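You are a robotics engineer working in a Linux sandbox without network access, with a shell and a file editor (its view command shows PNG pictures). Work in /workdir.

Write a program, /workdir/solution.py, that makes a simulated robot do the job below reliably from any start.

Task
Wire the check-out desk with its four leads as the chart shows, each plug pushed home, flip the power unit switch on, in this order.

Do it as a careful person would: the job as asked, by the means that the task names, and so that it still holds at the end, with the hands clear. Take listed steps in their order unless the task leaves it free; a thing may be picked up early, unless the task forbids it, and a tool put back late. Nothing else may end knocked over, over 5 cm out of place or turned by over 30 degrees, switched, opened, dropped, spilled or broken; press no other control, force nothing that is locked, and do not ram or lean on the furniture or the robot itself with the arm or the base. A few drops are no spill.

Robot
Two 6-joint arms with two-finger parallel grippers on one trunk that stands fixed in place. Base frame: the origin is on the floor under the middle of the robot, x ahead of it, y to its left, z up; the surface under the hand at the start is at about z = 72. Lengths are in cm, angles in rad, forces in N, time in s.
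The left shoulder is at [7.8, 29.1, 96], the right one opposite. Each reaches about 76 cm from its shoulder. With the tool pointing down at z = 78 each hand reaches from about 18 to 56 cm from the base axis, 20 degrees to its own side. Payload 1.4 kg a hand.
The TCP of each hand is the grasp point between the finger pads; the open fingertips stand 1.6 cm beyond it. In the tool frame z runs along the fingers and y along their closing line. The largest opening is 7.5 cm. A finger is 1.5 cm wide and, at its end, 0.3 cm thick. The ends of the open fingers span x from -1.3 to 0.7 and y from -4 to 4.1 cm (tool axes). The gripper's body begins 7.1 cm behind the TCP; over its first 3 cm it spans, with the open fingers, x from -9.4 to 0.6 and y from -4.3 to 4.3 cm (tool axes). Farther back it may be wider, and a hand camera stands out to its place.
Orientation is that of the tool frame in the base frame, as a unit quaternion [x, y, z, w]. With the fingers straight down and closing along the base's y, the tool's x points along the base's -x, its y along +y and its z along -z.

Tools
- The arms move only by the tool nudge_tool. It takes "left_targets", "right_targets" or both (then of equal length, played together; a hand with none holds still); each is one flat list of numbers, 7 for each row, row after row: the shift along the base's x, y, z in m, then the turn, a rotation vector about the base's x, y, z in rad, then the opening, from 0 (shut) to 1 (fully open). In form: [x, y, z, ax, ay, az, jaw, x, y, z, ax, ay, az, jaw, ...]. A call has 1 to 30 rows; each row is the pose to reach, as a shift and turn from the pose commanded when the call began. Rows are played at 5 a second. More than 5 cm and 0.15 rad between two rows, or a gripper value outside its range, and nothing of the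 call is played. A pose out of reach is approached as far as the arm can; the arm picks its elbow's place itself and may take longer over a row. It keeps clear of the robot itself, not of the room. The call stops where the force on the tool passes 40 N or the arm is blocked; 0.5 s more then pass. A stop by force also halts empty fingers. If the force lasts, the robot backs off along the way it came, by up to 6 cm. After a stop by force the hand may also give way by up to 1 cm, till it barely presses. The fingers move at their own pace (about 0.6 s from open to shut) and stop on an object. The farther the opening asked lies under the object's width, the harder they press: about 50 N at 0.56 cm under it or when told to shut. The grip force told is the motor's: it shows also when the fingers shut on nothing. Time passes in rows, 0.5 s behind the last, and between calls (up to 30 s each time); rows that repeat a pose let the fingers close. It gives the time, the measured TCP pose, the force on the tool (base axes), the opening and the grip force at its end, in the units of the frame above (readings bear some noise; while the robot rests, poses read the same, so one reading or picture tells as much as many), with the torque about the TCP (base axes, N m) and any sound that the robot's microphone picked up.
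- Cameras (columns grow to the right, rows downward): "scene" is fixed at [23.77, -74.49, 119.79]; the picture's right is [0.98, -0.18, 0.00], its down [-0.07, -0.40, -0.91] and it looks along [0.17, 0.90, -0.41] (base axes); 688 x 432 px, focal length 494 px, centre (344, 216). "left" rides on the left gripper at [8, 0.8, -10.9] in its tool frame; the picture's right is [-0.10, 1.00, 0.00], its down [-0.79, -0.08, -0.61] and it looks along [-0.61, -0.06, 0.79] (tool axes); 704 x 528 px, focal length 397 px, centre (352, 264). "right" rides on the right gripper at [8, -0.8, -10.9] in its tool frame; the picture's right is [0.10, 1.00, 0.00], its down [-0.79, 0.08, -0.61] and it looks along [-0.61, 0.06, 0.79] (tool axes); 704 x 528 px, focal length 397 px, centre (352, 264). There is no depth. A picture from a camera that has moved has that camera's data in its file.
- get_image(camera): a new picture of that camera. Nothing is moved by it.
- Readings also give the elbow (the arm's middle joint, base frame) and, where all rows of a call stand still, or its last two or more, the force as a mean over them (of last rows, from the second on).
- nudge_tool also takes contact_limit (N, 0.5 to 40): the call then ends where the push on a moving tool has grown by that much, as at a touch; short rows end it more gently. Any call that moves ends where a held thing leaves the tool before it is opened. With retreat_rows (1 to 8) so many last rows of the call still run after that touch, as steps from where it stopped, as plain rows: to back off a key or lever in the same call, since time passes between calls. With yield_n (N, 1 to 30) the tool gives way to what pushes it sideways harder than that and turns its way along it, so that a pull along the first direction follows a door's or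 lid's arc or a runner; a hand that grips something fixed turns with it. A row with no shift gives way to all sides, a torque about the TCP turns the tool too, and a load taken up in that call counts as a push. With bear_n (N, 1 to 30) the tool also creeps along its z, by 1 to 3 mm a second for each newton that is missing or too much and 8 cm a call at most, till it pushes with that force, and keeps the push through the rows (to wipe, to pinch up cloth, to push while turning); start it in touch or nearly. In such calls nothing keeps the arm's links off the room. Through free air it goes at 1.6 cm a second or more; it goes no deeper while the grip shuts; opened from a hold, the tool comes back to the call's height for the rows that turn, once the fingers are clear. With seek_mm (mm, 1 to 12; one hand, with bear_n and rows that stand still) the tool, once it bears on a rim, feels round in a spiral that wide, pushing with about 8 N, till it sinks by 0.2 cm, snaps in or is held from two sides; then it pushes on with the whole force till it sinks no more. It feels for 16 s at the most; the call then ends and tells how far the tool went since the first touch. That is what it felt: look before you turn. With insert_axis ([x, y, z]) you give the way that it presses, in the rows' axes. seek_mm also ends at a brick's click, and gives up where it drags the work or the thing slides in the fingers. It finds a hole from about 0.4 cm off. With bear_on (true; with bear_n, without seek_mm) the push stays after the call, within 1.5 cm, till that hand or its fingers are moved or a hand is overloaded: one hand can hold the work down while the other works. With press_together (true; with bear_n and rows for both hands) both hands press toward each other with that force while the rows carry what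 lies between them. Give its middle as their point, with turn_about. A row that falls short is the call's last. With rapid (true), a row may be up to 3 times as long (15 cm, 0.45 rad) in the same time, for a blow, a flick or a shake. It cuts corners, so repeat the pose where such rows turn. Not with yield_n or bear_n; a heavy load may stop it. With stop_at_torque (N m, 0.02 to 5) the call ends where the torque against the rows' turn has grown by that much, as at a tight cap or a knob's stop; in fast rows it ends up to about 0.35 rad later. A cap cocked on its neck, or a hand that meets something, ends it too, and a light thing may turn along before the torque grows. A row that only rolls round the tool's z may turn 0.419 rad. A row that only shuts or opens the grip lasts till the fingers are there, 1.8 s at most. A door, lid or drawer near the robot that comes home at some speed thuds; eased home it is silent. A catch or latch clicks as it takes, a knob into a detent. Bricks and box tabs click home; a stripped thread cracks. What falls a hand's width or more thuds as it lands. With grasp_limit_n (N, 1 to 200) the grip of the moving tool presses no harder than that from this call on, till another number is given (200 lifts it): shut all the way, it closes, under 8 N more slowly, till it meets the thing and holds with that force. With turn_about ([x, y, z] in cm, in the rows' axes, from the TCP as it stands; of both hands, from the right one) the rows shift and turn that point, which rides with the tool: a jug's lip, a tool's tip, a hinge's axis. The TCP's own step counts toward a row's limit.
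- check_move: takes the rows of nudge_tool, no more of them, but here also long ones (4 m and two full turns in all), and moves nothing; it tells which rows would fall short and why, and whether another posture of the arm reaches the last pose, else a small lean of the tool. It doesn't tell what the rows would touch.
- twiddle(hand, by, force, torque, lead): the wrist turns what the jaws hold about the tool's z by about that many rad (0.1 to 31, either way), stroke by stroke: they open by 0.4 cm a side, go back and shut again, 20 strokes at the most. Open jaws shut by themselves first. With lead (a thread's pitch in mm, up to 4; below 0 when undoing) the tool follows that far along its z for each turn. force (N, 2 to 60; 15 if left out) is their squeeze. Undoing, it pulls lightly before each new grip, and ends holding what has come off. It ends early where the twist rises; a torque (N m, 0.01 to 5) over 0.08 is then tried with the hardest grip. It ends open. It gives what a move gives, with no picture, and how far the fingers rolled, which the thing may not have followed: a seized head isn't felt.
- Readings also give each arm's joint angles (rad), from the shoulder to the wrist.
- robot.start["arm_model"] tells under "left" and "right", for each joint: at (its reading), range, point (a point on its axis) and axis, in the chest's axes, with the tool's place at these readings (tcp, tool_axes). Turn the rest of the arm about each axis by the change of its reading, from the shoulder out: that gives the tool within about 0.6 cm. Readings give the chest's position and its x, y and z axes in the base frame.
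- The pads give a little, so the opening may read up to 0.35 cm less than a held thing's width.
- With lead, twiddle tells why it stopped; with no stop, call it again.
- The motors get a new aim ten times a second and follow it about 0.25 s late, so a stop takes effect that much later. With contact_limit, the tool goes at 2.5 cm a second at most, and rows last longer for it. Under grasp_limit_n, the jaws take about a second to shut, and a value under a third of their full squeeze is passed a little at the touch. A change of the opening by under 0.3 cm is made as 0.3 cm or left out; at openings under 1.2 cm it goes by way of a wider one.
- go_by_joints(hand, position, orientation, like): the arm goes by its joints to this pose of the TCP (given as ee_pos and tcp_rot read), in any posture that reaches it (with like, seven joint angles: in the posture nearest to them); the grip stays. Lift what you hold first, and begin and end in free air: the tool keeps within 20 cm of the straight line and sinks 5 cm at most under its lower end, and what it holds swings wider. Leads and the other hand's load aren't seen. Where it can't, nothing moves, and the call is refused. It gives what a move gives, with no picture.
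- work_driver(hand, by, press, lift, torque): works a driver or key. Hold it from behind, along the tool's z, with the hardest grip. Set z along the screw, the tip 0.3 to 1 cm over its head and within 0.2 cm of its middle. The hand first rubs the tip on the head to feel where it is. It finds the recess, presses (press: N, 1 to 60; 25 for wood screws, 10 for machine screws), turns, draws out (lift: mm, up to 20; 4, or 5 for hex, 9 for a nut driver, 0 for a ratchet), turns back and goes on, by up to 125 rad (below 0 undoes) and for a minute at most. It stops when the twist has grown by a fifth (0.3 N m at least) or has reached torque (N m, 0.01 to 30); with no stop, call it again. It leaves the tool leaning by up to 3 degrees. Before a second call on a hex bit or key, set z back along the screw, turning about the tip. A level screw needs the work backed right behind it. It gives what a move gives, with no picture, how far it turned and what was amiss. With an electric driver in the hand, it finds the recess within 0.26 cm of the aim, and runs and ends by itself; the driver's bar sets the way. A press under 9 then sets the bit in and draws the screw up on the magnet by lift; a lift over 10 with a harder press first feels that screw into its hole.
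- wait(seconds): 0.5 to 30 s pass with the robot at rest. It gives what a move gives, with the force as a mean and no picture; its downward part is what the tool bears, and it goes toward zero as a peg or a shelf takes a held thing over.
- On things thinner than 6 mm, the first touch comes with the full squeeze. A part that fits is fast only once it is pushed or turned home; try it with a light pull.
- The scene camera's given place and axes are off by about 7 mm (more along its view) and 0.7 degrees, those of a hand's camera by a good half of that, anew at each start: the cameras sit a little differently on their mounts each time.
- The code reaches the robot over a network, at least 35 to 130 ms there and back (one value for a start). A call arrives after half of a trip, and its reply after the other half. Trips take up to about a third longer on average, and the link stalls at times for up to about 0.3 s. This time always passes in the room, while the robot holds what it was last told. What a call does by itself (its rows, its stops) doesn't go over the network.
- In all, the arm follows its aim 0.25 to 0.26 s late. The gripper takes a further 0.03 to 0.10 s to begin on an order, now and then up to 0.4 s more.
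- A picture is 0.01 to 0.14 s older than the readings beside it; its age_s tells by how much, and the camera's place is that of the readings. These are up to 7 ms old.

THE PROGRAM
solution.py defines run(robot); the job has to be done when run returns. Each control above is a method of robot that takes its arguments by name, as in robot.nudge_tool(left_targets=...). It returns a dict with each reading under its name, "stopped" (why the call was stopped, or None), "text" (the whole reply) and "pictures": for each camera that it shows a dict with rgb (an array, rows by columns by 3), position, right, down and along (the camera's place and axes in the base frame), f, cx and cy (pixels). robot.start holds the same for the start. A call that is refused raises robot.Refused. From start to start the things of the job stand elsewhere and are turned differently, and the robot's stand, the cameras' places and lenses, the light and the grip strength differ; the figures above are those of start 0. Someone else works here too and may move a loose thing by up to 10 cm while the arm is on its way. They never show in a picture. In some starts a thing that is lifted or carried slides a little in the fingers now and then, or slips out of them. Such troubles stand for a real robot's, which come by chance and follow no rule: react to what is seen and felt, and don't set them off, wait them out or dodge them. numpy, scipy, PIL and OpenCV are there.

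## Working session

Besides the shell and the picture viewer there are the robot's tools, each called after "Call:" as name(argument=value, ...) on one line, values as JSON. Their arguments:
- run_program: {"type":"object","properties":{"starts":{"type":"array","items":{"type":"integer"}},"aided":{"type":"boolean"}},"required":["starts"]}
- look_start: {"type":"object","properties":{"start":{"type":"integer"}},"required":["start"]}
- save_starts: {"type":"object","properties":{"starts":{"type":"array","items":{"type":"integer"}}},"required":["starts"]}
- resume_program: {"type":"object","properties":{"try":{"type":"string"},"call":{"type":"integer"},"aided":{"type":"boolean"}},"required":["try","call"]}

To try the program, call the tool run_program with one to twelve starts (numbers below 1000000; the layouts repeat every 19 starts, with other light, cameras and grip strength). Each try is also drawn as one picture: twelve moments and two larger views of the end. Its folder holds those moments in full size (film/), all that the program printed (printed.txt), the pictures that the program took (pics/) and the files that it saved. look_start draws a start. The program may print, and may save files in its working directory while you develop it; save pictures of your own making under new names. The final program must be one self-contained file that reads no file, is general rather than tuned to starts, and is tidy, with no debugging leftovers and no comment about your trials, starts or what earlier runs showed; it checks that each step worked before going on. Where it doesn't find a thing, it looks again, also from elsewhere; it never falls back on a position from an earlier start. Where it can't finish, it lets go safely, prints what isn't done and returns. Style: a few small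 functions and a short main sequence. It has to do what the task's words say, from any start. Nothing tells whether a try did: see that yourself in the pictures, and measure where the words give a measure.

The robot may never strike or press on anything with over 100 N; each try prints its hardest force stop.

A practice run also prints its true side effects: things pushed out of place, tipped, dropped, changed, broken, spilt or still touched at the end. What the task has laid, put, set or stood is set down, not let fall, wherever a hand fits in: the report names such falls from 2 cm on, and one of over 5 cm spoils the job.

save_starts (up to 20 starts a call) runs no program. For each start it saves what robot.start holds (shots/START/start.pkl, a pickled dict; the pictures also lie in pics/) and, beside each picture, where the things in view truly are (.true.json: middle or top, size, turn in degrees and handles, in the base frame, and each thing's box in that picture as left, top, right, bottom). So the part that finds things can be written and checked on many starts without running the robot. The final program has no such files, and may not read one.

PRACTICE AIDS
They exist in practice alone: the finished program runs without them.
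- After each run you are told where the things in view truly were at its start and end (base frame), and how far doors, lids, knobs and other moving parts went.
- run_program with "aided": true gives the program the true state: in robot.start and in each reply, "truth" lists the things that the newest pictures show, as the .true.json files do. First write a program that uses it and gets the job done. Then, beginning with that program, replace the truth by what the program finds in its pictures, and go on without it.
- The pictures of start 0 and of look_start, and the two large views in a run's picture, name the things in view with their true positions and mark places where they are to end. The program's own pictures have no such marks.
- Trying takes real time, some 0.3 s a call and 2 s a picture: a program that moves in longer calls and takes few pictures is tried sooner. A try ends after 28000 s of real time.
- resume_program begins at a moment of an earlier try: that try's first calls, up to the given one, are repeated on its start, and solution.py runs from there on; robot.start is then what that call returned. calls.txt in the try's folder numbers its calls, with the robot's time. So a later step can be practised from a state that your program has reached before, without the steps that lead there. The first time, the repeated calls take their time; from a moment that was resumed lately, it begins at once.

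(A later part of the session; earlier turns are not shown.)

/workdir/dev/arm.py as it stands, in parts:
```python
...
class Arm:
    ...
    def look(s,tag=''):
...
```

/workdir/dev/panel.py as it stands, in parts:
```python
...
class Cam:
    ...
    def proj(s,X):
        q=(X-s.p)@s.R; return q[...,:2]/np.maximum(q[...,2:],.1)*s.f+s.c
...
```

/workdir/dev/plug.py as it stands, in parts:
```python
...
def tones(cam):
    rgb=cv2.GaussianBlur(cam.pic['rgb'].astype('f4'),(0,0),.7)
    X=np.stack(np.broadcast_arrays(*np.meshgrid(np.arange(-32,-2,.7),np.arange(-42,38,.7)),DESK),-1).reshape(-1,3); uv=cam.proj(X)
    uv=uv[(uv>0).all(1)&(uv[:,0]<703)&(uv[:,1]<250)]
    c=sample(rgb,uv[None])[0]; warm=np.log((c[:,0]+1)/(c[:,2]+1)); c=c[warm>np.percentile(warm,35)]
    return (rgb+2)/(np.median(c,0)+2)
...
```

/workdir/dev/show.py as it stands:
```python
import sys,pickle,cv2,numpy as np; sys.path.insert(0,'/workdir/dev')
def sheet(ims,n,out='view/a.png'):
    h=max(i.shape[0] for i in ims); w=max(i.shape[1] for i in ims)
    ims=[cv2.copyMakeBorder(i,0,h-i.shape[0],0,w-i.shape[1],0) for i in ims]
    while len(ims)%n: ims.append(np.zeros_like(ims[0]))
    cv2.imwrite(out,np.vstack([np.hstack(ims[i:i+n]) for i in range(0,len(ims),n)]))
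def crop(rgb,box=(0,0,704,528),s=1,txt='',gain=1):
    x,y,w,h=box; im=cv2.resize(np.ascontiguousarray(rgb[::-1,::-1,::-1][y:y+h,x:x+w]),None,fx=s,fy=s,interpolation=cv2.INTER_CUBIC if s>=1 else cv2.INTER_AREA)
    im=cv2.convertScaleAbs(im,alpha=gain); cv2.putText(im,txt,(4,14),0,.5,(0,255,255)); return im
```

View /workdir/view/a.png

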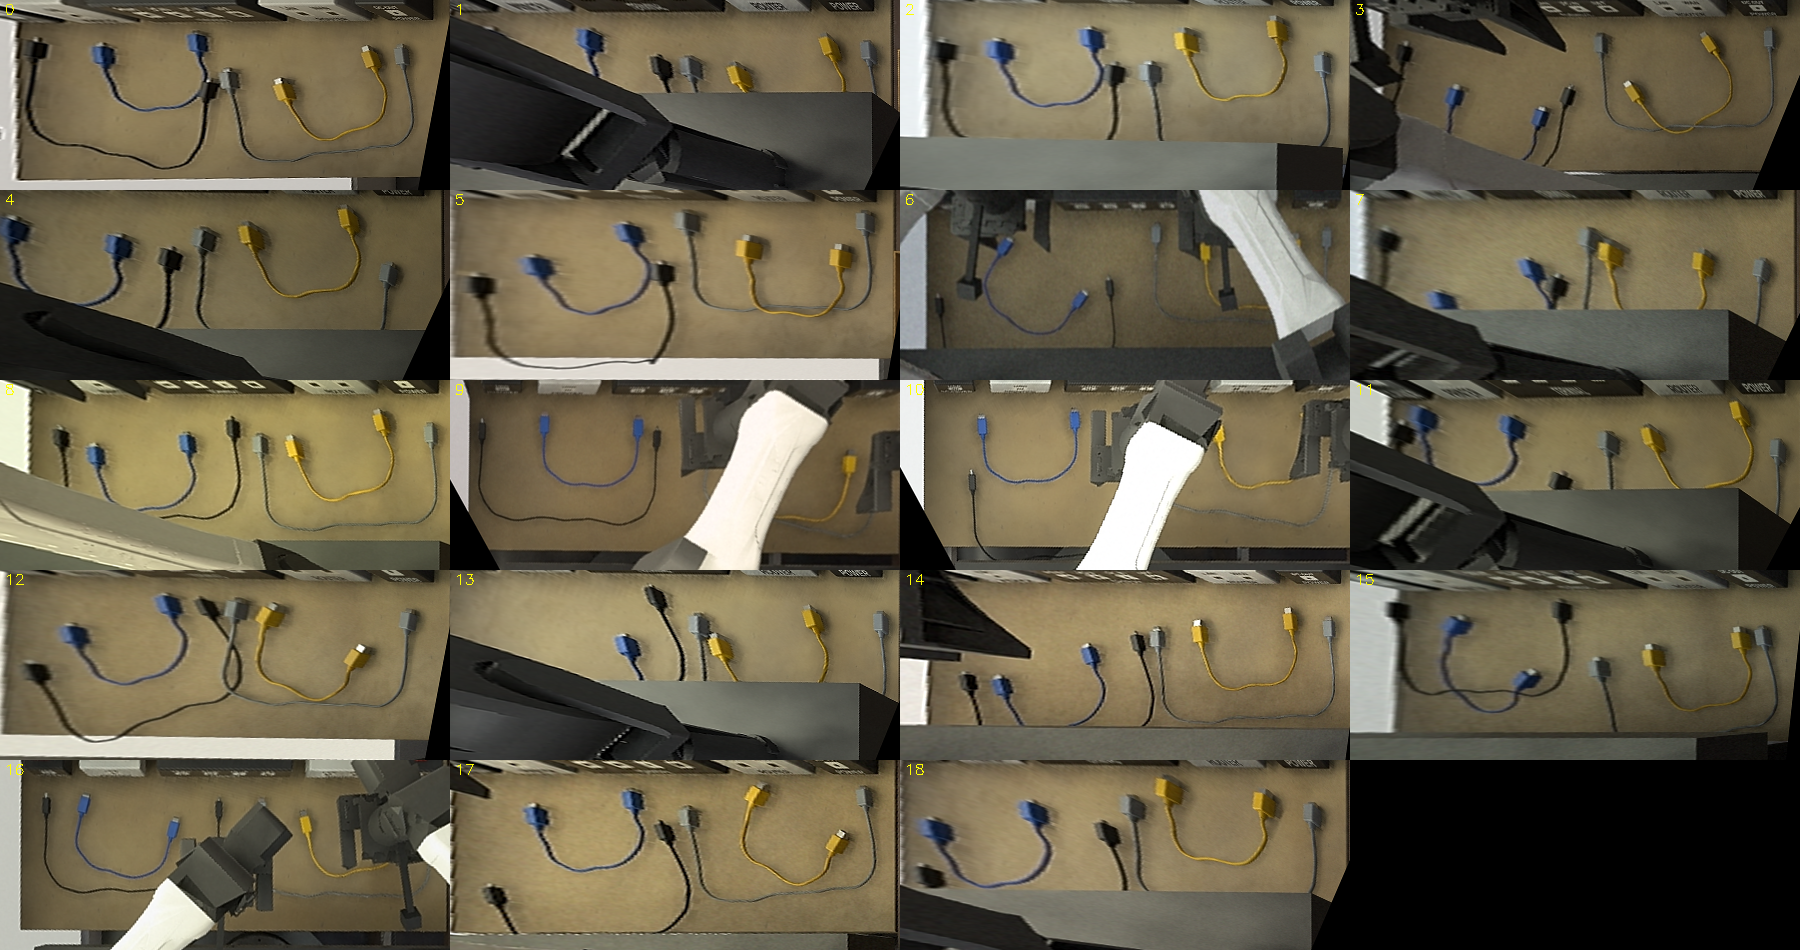

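```bash
cd /workdir; rm -f view/a.png; python - <<'E'
import sys,json,glob; sys.path.insert(0,'dev')
from show import *
from plug import *
SV=pickle.load(open('dev/sv.pkl','rb'))
for t in json.load(open('shots/8/pics/000_scene.true.json'))['things']:
    if 'lead' in t['name']: print(t)
V=[(st,c,rep['off']+[50,10,75],rep['truth']) for st,side,rep,c in pickle.load(open('dev/views.pkl','rb'))]+[(s,c,off,T) for s,side,c,off,T in SV]
ims=[]
for col in('black','grey'):
  out=[]
  for st,c,off,T in V:
    for th in T:
        if th['name']!=col+' plug': continue
        p=np.array(th['centre'])-off; p[2]=-2.35; u,v=c.proj(p)
        if 60<u<640 and 60<v<190: out.append((np.linalg.norm(p-c.p),st,c,u,v))
  out.sort(key=lambda o:o[0]); seen={}
  pick=[]
  for o in out:
    seen[o[1]]=seen.get(o[1],0)+1
    if seen[o[1]] in(1,4): pick.append(o)
  for d,st,c,u,v in pick[:9]:
    t=tones(c); r=int(3*397/d); a=(slice(max(0,int(v)-r),int(v)+r),slice(max(0,int(u)-r),int(u)+r)); t=t[a]
    f=lambda x:cv2.resize(np.ascontiguousarray(x[::-1,::-1]),(190,190),interpolation=cv2.INTER_CUBIC)
    g=np.log(t[...,1]); cool=np.log(t[...,2]/t[...,0]); cm=lambda x,a,b:cv2.applyColorMap(np.clip((x-a)/(b-a)*255,0,255).astype('u1'),cv2.COLORMAP_JET)
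    ims.append(np.vstack([f(c.pic['rgb'][a][...,::-1]),f(cm(g,-2,.5)),f(cm(cool,-.4,.8))]))
sheet(ims,9)
E
```

```text
{'name': 'grey lead', 'centre': [27.0, -14.6, 72.2], 'corners': [[36.6, 3.0, 72.6], [24.1, 0.9, 72.2], [25.6, -30.0, 72.2], [38.7, -30.9, 72.6]], 'top_z': 72.6, 'box': [299, 271, 434, 397]}
{'name': 'blue lead', 'centre': [29.6, 25.9, 72.3], 'corners': [[34.6, 35.8, 72.6], [28.3, 33.9, 72.2], [29.7, 18.4, 72.2], [36.9, 17.4, 72.6]], 'top_z': 72.7, 'box': [278, 204, 332, 245]}
{'name': 'yellow lead', 'centre': [32.4, -14.9, 72.3], 'corners': [[35.8, -4.5, 72.7], [28.7, -8.9, 72.2], [32.7, -21.8, 72.2], [40.9, -21.8, 72.7]], 'top_z': 72.7, 'box': [337, 292, 422, 354]}
{'name': 'black lead', 'centre': [28.3, 25.2, 72.2], 'corners': [[38.0, 43.0, 72.6], [25.1, 40.0, 72.2], [27.0, 9.7, 72.2], [39.9, 8.5, 72.6]], 'top_z': 72.6, 'box': [277, 190, 358, 267]}
```

View /workdir/view/a.png

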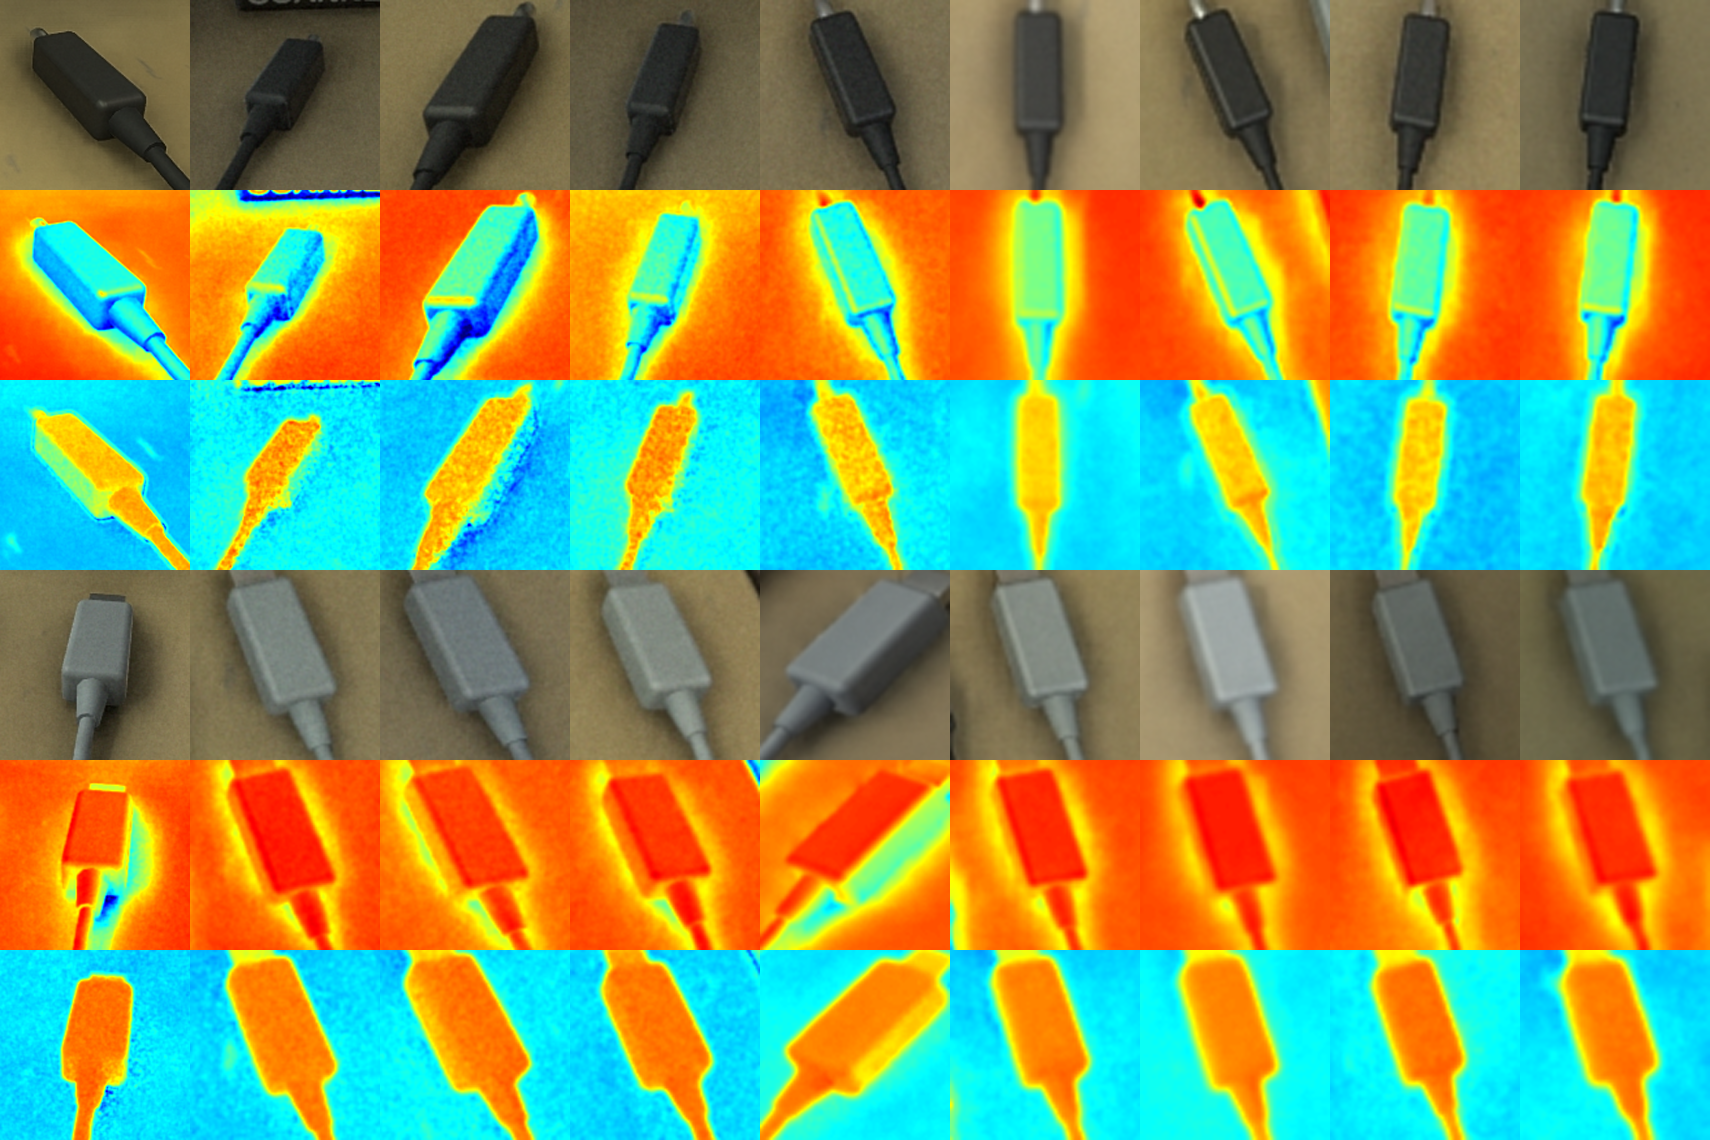

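```bash
cd /workdir; mkdir -p src; cat > src/a_head.py <<'E'
"""Wire the check-out desk by its chart, then switch the power unit on.

Lengths are in cm. Places are in the desk frame: the base's axes, with the origin in the plane
of the socket panels, at the terminal's middle and at the height of the sockets. Each hand
finds itself in that frame by the lettering on the panels.
"""
import itertools

import cv2
import numpy as np
from scipy.optimize import least_squares
from scipy.spatial.transform import Rotation

DESK = -3.0
X, Y, Z = np.eye(3)

# name, y, light case, lettering height, sockets (label, y, kind, lettering height)
DEVICES = [
    ('SCANNER', 34.5, False, .87, [('USB', 34.5, 'usb', .85)]),
    ('PRINTER', 21.8, True, .974, [('USB', 21.8, 'usb', .85)]),
    ('TERMINAL', 0, False, .827, [('PRINT', 8.4, 'usb', .874), ('SCAN', 2.8, 'usb', .847),
                                  ('DC IN', -2.8, 'dc', .851), ('NET', -8.4, 'lan', .878)]),
    ('ROUTER', -23, True, .936, [('LAN', -20.2, 'lan', .868), ('WAN', -25.8, 'lan', .838)]),
    ('POWER', -37.5, False, .94, [('DC OUT', -37.5, 'dc', .737)])]
SOCKETS = {f'{name} {label}': y for name, *_, ports in DEVICES for label, y, *_ in ports}
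HOLES = {'usb': (1.36, .6), 'lan': (1.34, .95)}

# length, width and height of each plug's body, and the length of its tip
BODY = {'grey': np.array([3.2, 1.78, 1.28]), 'blue': np.array([3.2, 1.78, 1.28]),
        'yellow': np.array([3.2, 1.77, 1.43]), 'black': np.array([3.2, 1.34, 1.26])}
TIP = {'grey': 1.2, 'blue': 1.2, 'yellow': 1.5, 'black': 1.3}


class Trouble(Exception):
    """A step went wrong in a way that calls for a fresh look."""


def turn(vector):
    return Rotation.from_rotvec(vector).as_matrix()


def turn_of(matrix):
    return Rotation.from_matrix(matrix).as_rotvec()


def length(vector):
    return np.linalg.norm(vector, axis=-1)


def ramp(value, zero, one):
    return np.clip((value - zero) / (one - zero), 0, 1)


def peak(before, at, after):
    """Offset of a maximum from the middle one of three samples."""
    return np.clip((after - before) / (2 * (2 * at - before - after) + 1e-9), -1, 1)


def sample(image, pixels):
    return cv2.remap(image, pixels[..., 0].astype('f4'), pixels[..., 1].astype('f4'),
                     cv2.INTER_LINEAR)


class View:
    """A picture, and the pose of its camera."""

    def __init__(self, picture, p, R):
        self.picture, self.p, self.R, self.f = picture, p, R, picture['f']
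        self.centre = np.array([picture['cx'], picture['cy']]) - .5

    def pixels(self, points):
        local = (points - self.p) @ self.R
        return local[..., :2] / np.maximum(local[..., 2:], .1) * self.f + self.centre

    def moved(self, change):
        return View(self.picture, self.p + change[:3], turn(change[3:]) @ self.R)

    def shows(self, pixels, margin):
        size = np.array(self.picture['rgb'].shape[1::-1])
        return ((pixels > margin) & (pixels < size - margin)).all(-1)

    def flatten(self, image, corner, right, down, size):
        """The image as it lies on a plane, given by a corner and the steps of one pixel."""
        lens = np.array([[self.f, 0, self.centre[0]], [0, self.f, self.centre[1]], [0, 0, 1]])
        plane = np.c_[right, down, corner + (right + down) / 2 - self.p]
        return cv2.warpPerspective(image, lens @ self.R.T @ plane, size,
                                   flags=cv2.INTER_CUBIC | cv2.WARP_INVERSE_MAP)


E
cat > src/b_panel.py <<'E'
# ---------------------------------------------------------------- the panels as landmarks

# advance and strokes of each letter, in hundredths of its height
LETTERS = {
    'A': (105, '14 0 52 100 91 0; 30 33 75 33'),
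    'B': (105, '62 52 77 58 83 73 80 86 66 92 20 92 20 8 66 8 82 14 88 29 82 45 62 52 20 52'),
    'C': (105, '90 72 78 88 55 93 30 85 17 62 17 38 30 15 55 7 78 13 91 30'),
    'D': (105, '20 8 20 92 52 92 76 83 88 62 88 38 76 16 54 8 20 8'),
    'E': (97, '80 92 20 92 20 8 83 8; 20 51 76 51'),
    'I': (40, '20 0 20 100'),
    'L': (89, '20 100 20 8 76 8'),
    'M': (121, '19 0 19 92 29 92 60 5 92 92 102 92 102 0'),
    'N': (105, '19 0 19 92 27 92 78 8 86 8 86 100'),
    'O': (113, '56 93 30 85 17 62 17 38 30 15 56 7 83 15 96 38 96 62 83 85 56 93'),
    'P': (97, '20 0 20 92 58 92 76 85 81 68 76 50 58 43 20 43'),
    'R': (105, '20 0 20 92 62 92 80 86 85 70 79 53 62 46 20 46; 60 46 90 0'),
    'S': (97, '78 76 68 90 48 93 26 89 18 74 26 59 70 44 81 29 72 12 48 7 25 11 14 26'),
    'T': (89, '10 92 79 92; 44 92 44 0'),
    'U': (105, '19 100 19 38 27 15 52 7 77 15 85 38 85 100'),
    'W': (137, '10 100 37 2 68 98 100 2 127 100'),
    ' ': (40, '')}
CORNER = np.array([0, 41, 2.8])
SPAN = np.array([85, 5.6])
FINE, COARSE = 25, 12.5


def draw_panels(scale=8 * FINE):
    """A picture of the row of panels, and y, z, width and height of its letters and sockets."""
    image = np.zeros((SPAN[::-1] * scale).round().astype(int), np.uint8)
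    marks = []

    def at(y, z):
        return np.round((CORNER[1:] - np.stack([y, z], -1)) * scale - .5).astype(np.int32)

    def box(y, z, width, height, shade):
        cv2.rectangle(image, at(y + width / 2, z + height / 2), at(y - width / 2, z - height / 2),
                      shade, -1)

    def write(text, y, z, height, ink, paper):
        unit = height / 100
        y += unit * sum(LETTERS[letter][0] for letter in text) / 2
        for advance, strokes in map(LETTERS.get, text):
            width = unit * advance
            if strokes:
                for stroke in strokes.split(';'):
                    along, up = np.array(stroke.split(), float).reshape(-1, 2).T
                    cv2.polylines(image, [at(y - unit * along, z + unit * (up - 50))], False, ink,
                                  int(19 * unit * scale))
                for side in (1, -1):
                    box(y - width / 2, z + side * (height / 2 + .1), width + .1, .2, paper)
                marks.append((y - width / 2, z, max(width + .2, .9), height + .35))
            y -= width

    for name, middle, light, height, ports in DEVICES:
        shades = (30, 200) if light else (200, 30)
        box(middle, 0, 2 * (ports[0][1] - middle) + 9, SPAN[1], shades[1])
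        write(name, middle + .015, -2.015, height, *shades)
        for label, y, kind, height in ports:
            write(label, y + .012, 1.715, height, *shades)
            box(y, 0, 2.62, 1.82, 200)
            if kind in HOLES:
                box(y, 0, *HOLES[kind], 30)
            else:
                cv2.circle(image, at(y, 0), int(.35 * scale), 30, -1)
            marks.append((y, 0, 3.1, 2.2))
    image = cv2.resize(image, None, fx=FINE / scale, fy=FINE / scale, interpolation=cv2.INTER_AREA)
    return cv2.GaussianBlur(image.astype('f4'), (0, 0), .8), marks


PANELS, MARKS = draw_panels()
GROUPS = ([(y, .65, 3.6, 3.5) for y in SOCKETS.values()]
          + [(y, -1.95, .9 * len(name), 1.2) for name, y, *_ in DEVICES])


def match_maps(view, grey, patches, reach, scale):
    """How well each patch of the panels fits at each shift of up to reach."""
    pad = int(round(reach * scale))
    size = (SPAN * scale).round().astype(int)
    model = cv2.resize(PANELS, size, interpolation=cv2.INTER_AREA)
    flat = view.flatten(grey, CORNER + (Y + Z) * pad / scale, -Y / scale, -Z / scale, size + 2 * pad)
    for y, z, width, height in patches:
        a, b, w, h = np.round(np.array([CORNER[1] - y - width / 2, CORNER[2] - z - height / 2,
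                                        width, height]) * scale).astype(int)
        scores = cv2.matchTemplate(flat[b:b + h + 2 * pad, a:a + w + 2 * pad],
                                   model[b:b + h, a:a + w], cv2.TM_CCOEFF_NORMED)
        yield np.array([0, y, z]), np.nan_to_num(scores), pad


def match_groups(view, grey, reach):
    """Places and pixels of the sockets and names that agree on one shift."""
    maps = list(match_maps(view, cv2.GaussianBlur(grey, (0, 0), .7), GROUPS, reach, COARSE))
    votes = sum(np.maximum(cv2.dilate(m, np.ones((23, 23))) - .45, 0) ** 2 for _, m, _ in maps)
    best = np.array(cv2.minMaxLoc(cv2.GaussianBlur(votes, (0, 0), 3))[3])
    low, high = np.maximum(best - 15, 0), best + 16
    pairs = []
    for place, scores, pad in maps:
        _, score, _, at = cv2.minMaxLoc(scores[low[1]:high[1], low[0]:high[0]])
        if score > .6:
            pairs.append((place, view.pixels(place - np.r_[0, low + at - pad] / COARSE)))
    return pairs


def match_marks(view, grey, reach, least):
    """Places and pixels of the single letters and sockets."""
    marks = [m for m in MARKS if view.shows(view.pixels(np.array([0, *m[:2]])), 8)]
    pairs = []
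    for place, scores, pad in match_maps(view, grey, marks, reach, FINE):
        _, score, _, (a, b) = cv2.minMaxLoc(scores)
        if score > least and 0 < min(a, b) and max(a, b) < 2 * pad:
            shift = np.array([a + peak(*scores[b, a - 1:a + 2]), b + peak(*scores[b - 1:b + 2, a])])
            pairs.append((place, view.pixels(place - np.r_[0, shift - pad] / FINE)))
    return pairs


def fit_view(view, doubt, pairs, noise, change):
    """The change of the camera's pose that explains the pairs, its covariance and its support."""
    places, pixels = map(np.array, zip(*pairs))
    weight = np.linalg.inv(np.linalg.cholesky(doubt))

    def misfit(change):
        error = (view.moved(change).pixels(places) - pixels) / noise
        return np.r_[(error / (1 + length(error)[:, None] ** 2 / 8) ** .25).ravel(), weight @ change]

    fit = least_squares(misfit, change, method='lm')
    support = (length(view.moved(fit.x).pixels(places) - pixels) < 3 * noise).sum()
    return fit.x, np.linalg.inv(fit.jac.T @ fit.jac), support


def locate(view, doubt, reach):
    """Like fit_view, from the panels in the picture; None if too little of them shows."""
    grey = cv2.cvtColor(view.picture['rgb'], cv2.COLOR_RGB2GRAY).astype('f4')
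    fit = (np.zeros(6),)
    if reach:
        pairs = match_groups(view, grey, reach)
        if not pairs:
            return None
        fit = fit_view(view, doubt, pairs, 1.5, fit[0])
    for reach, least, noise in ((.4, .7, 1), (.4, .75, .5), (.16, .8, .25), (.16, .8, .25)):
        pairs = match_marks(view.moved(fit[0]), grey, reach, least)
        if len(pairs) < 4:
            return None
        fit = fit_view(view, doubt, pairs, noise, fit[0])
    return fit if fit[2] >= 4 else None


E
cat > src/c_plug.py <<'E'
# ---------------------------------------------------------------- seeing plugs

ROUNDING = .17
CLEAR_ROWS = 192
BOX = np.array(list(itertools.product((-1, 1), repeat=3)))


def tones(view):
    """The picture's colours as multiples of the desk's colour."""
    rgb = cv2.GaussianBlur(view.picture['rgb'].astype('f4'), (0, 0), .7) + 2
    x, y = np.mgrid[-32:-2:.7, -42:38:.7].reshape(2, -1)
    pixels = view.pixels(np.c_[x, y, np.full_like(x, DESK)])
    pixels = pixels[view.shows(pixels, 1) & (pixels[:, 1] < 250)]
    if len(pixels) < 20:
        raise Trouble('the desk is not in view')
    colours = sample(rgb, pixels[None])[0]
    warmth = colours[:, 0] / colours[:, 2]
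    return rgb / np.median(colours[warmth >= np.percentile(warmth, 35)], 0)


def likeness(tone, colour, sides=True):
    """From 0 to 1: how much each tone looks like a lead of this colour."""
    tone = np.maximum(tone, .01)
    light, cool = np.log(tone[..., 1]), np.log(tone[..., 2] / tone[..., 0])
    if colour == 'yellow':
        return ramp(cool, -.4, -.9)
    if colour == 'blue':
        return ramp(cool, .7, 1.05)
    neutral = ramp(cool, .13, .3) * ramp(cool, .95, .7)
    if colour == 'grey':
        return neutral * (ramp(light, -1.2, -.8) if sides else ramp(light, -.5, -.25))
    return np.maximum(neutral * ramp(light, -.25, -.5), sides * ramp(light, -.75, -1.15))


def outline(view, colour, p, R):
    """Points of the plug's core that make its outline, with their outward ways in the picture."""
    corners = BOX * (BODY[colour] / 2 - ROUNDING)
    pixels = view.pixels(p + corners @ R.T)
    hull = cv2.convexHull(pixels.astype('f4'), returnPoints=False).ravel()
    points, normals = [], []
    for a, b in zip(hull, np.roll(hull, -1)):
        side = pixels[b] - pixels[a]
        normal = side[::-1] * [1, -1] / length(side)
        count = int(length(side) / 2.5) + 2
        points += list(np.linspace(corners[a], corners[b], count))
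        normals += [normal * np.sign(normal @ (pixels[a] - pixels.mean(0)))] * count
    points, normals = np.array(points), np.array(normals)
    cord = p - np.outer(BODY[colour][0] / 2 + np.arange(0, 3, .25), R[:, 0])
    apart = length(view.pixels(p + points @ R.T)[:, None] - view.pixels(cord))
    free = (apart > .5 * view.f / length(cord - view.p)).all(1)
    return points[free], normals[free]


def outline_pixels(view, p, R, points, normals):
    places = p + points @ R.T
    return view.pixels(places) + normals * (ROUNDING * view.f / length(places - view.p))[:, None]


def find_edges(view, tone, colour, pixels, normals, reach):
    """How far out along each normal the plug's edge lies, and whether one was found there."""
    steps = np.arange(-reach - 2.5, reach + 2.6, .5)
    lines = pixels[:, None] + steps[:, None] * normals[:, None]
    across = (normals[:, ::-1] * [1, -1])[:, None]
    profile = sum(sample(tone, lines + k * across) for k in (-1, 0, 1)) / 3 + 1e-3
    like = likeness(profile, colour)
    change, mean = profile[:, 7:-3] - profile[:, 3:-7], profile[:, 7:-3] + profile[:, 3:-7]
    hue = change - mean * ((change * mean).sum(2) / (mean * mean).sum(2))[..., None]
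    contrast = np.sqrt(.3 * length(change) ** 2 + 3 * length(hue) ** 2)
    gate = like[:, :-10] * (1.15 - like[:, 10:])
    rows, last = np.arange(len(pixels)), contrast.shape[1] - 2
    at = (contrast * gate).argmax(1)
    for _ in range(3):
        at = np.clip(at, 1, last)
        three = np.array([contrast[rows, at + k] for k in (-1, 0, 1)])
        centre, at = at, at + three.argmax(0) - 1
    found = (at == centre) & (three[1] * gate[rows, centre] > .025) & view.shows(pixels, 4)
    return steps[centre + 5] + .5 * peak(*three), found


def fit_plug(view, tone, colour, p, R, spread, reaches):
    """The plug's pose near p, R by its outline, and the share of the outline that fits."""
    change, spread = np.zeros(6), np.array(spread)

    def pose(change):
        return p + R @ change[:3], R @ turn(change[3:])

    for reach in reaches:
        points, normals = outline(view, colour, *pose(change))
        pixels = outline_pixels(view, *pose(change), points, normals)
        offsets, found = find_edges(view, tone, colour, pixels, normals, reach)

        def errors(change):
            moved = outline_pixels(view, *pose(change), points, normals) - pixels
            return ((moved * normals).sum(1) - offsets)[found]

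        def misfit(change):
            error = errors(change) / max(.6, reach / 4)
            return np.r_[error / (1 + error ** 2 / 2) ** .25 / 1.5, change / spread]

        change = least_squares(misfit, change, method='lm', x_scale=spread).x
    return *pose(change), (abs(errors(change)) < 1).sum() / len(points)


def plug_pattern(colour, heading, scale):
    """Weights, seen from above, that answer to a plug's body with its cord behind it."""
    x, y = -(np.mgrid[:8 * scale + 1, :8 * scale + 1] / scale - 4)
    along = x * np.cos(heading) + y * np.sin(heading)
    across = abs(y * np.cos(heading) - x * np.sin(heading))
    beyond = np.maximum(abs(along) - BODY[colour][0] / 2, across - BODY[colour][1] / 2)
    parts = [(1, ramp(beyond, .05, -.15)),
             (-.8, ramp(beyond, .1, .3) * ramp(beyond, .9, .7) * ramp(across, .55, .75)),
             (.2, ramp(across, .35, .15) * (-along > 1.7) * (-along < 3.8)),
             (-.2, ramp(across, .6, .4) * (along > 3) * (along < 3.9))]
    return sum(weight * part / part.sum() for weight, part in parts).astype('f4')


def find_plugs(view, colour, scale=6):
    """Poses of the plugs of this colour that lie on the desk, in the picture's clear part."""
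    tone = tones(view)
    like = likeness(tone, colour, sides=False).astype('f4')
    like[CLEAR_ROWS + 12:] = 0
    corner = np.array([0, 46, DESK + BODY[colour][2] - .2])
    flat = view.flatten(like, corner, -Y / scale, -X / scale, (92 * scale, 36 * scale)).clip(0, 1)
    headings = np.radians(np.arange(-180, 180, 15))
    scores = np.array([cv2.filter2D(flat, -1, plug_pattern(colour, h, scale),
                                    borderType=cv2.BORDER_CONSTANT) for h in headings])
    best, plugs = scores.max(0), []
    while best.max() > .45:
        column, row = cv2.minMaxLoc(best)[3]
        cv2.circle(best, (column, row), 2 * scale, 0, -1)
        p = np.array([-(row + .5) / scale, corner[1] - (column + .5) / scale,
                      DESK + BODY[colour][2] / 2])
        R = turn(Z * headings[scores[:, row, column].argmax()])
        p, R, share = fit_plug(view, tone, colour, p, R, (.5, .5, .03, .01, .01, .2), (8, 5, 3, 2))
        ends = view.pixels(p + np.outer([-3.2, 2], R[:, 0]))
        if share > .45 and view.shows(ends, 0).all() and ends[:, 1].max() < CLEAR_ROWS + 12:
            plugs.append((p, R, share, scores[:, row, column].max()))
    return plugs


E
cat > dev/t7.py <<'E'
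import sys,pickle,time; sys.path.insert(0,'dev')
import panel
from show import *
for f in('a_head','b_panel','c_plug'): exec(open(f'src/{f}.py').read())
np.set_printoptions(precision=2,suppress=True,linewidth=200)
SV=pickle.load(open('dev/sv.pkl','rb'))
V=[(st,c,rep['off']+[50,10,75],rep['truth']) for st,side,rep,c in pickle.load(open('dev/views.pkl','rb'))][::2]+[(s,c,off,T) for s,side,c,off,T in SV]
t0=time.time(); E={}; ims=[]
def cut(v,p,txt):
    u,w=v.pixels(p); im=cv2.getRectSubPix(v.picture['rgb'],(120,120),(u,w))[::-1,::-1,::-1]; im=cv2.resize(im,(200,200)); cv2.putText(im,txt,(2,12),0,.45,(0,255,255)); ims.append(im)
for st,c,off,T in V:
    v=View(c.pic,c.p,c.R)
    for col in BODY:
        try: F=find_plugs(v,col)
        except Trouble: continue
        TT=[(np.array(t['centre'])-off,t['yaw']+90) for t in T if t['name']==col+' plug']; used=set()
        for p,R,share,sc in F:
            k=[i for i,(q,y) in enumerate(TT) if length((q-p)[:2])<1.6]
            if not k: print('false',st,col,p,share,sc); cut(v,p,'false '+col); continue
            q,y=TT[k[0]]; used.add(k[0]); da=(np.degrees(np.arctan2(R[1,0],R[0,0]))-y+180)%360-180
            E.setdefault(col,[]).append([*(R.T@(q-p))[:2],da,share,sc])
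            if abs(da)>8: print('yaw',st,col,da); cut(v,p,'yaw %.0f'%da)
        for i,(q,y) in enumerate(TT):
            u,w=v.pixels(q)
            if i not in used and 60<u<640 and 60<w<160: print('miss',st,col,q,length(q-v.p).round()); cut(v,q,'miss '+col)
print((time.time()-t0)/len(V))
for k,e in E.items(): print(k,len(e),np.percentile(e,[0,10,50,90,100],axis=0).T.round(2).tolist())
if ims: sheet(ims[:36],9)
E
rm -f view/a.png; python dev/t7.py
```

```text
false 0 grey [ -6.28 -36.02  -2.34] 0.5 0.5144642
miss 0 grey [-12.2  -2.4  -2.4] 16.0
false 0 blue [-3.22  3.85 -2.35] 0.4927536231884058 0.57565606
false 1 black [-9.9  -1.72 -2.37] 0.46774193548387094 0.51754254
yaw 8 grey 179.99395156270862
false 8 black [-5.89 -1.27 -2.37] 0.49056603773584906 0.5703037
miss 8 black [-7.7 -1.3 -2.4] 18.0
false 8 black [-7.75 33.21 -2.37] 0.4603174603174603 0.5640764
false 8 black [-7.74 33.18 -2.37] 0.48148148148148145 0.5796651
false 3 grey [-16.24   1.82  -2.36] 0.4897959183673469 0.52042556
false 4 black [-31.57   0.79  -2.37] 0.5384615384615384 0.5724059
yaw 5 black -166.15195076541292
false 6 black [-14.42   3.61  -2.37] 0.4523809523809524 0.4903417
yaw 7 black 169.9157198589894
false 7 grey [-17.49   0.4   -2.36] 0.46938775510204084 0.5200746
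yaw 8 yellow -164.55857349446745
false 9 black [-31.71   2.79  -2.37] 0.48 0.9671054
yaw 11 black 167.63264339121537
false 11 black [-31.62   3.02  -2.37] 0.5370370370370371 1.0953801
0.7292467683226198
grey 35 [[-0.87, -0.59, -0.54, -0.47, 0.47], [-0.16, -0.06, 0.02, 0.08, 0.11], [-0.72, -0.53, -0.13, 0.58, 179.99], [0.52, 0.83, 0.88, 0.98, 0.98], [1.02, 1.04, 1.1, 1.15, 1.18]]
yellow 51 [[-1.56, -0.43, -0.36, -0.32, -0.26], [-0.28, -0.06, 0.08, 0.21, 0.3], [-164.56, -0.83, 0.19, 1.48, 2.81], [0.46, 0.71, 0.91, 0.98, 1.0], [0.51, 0.91, 1.08, 1.14, 1.16]]
blue 55 [[-1.53, -0.57, -0.54, -0.49, -0.41], [-0.42, -0.04, 0.04, 0.14, 0.21], [-0.89, -0.69, -0.06, 0.6, 1.57], [0.46, 0.94, 1.0, 1.0, 1.0], [0.54, 1.04, 1.08, 1.15, 1.17]]
black 43 [[-1.57, -0.57, -0.51, -0.47, -0.46], [-0.17, -0.13, 0.03, 0.15, 0.2], [-166.15, -0.5, 0.13, 0.71, 169.92], [0.45, 0.77, 1.0, 1.0, 1.0], [0.49, 0.63, 1.02, 1.09, 1.14]]
```

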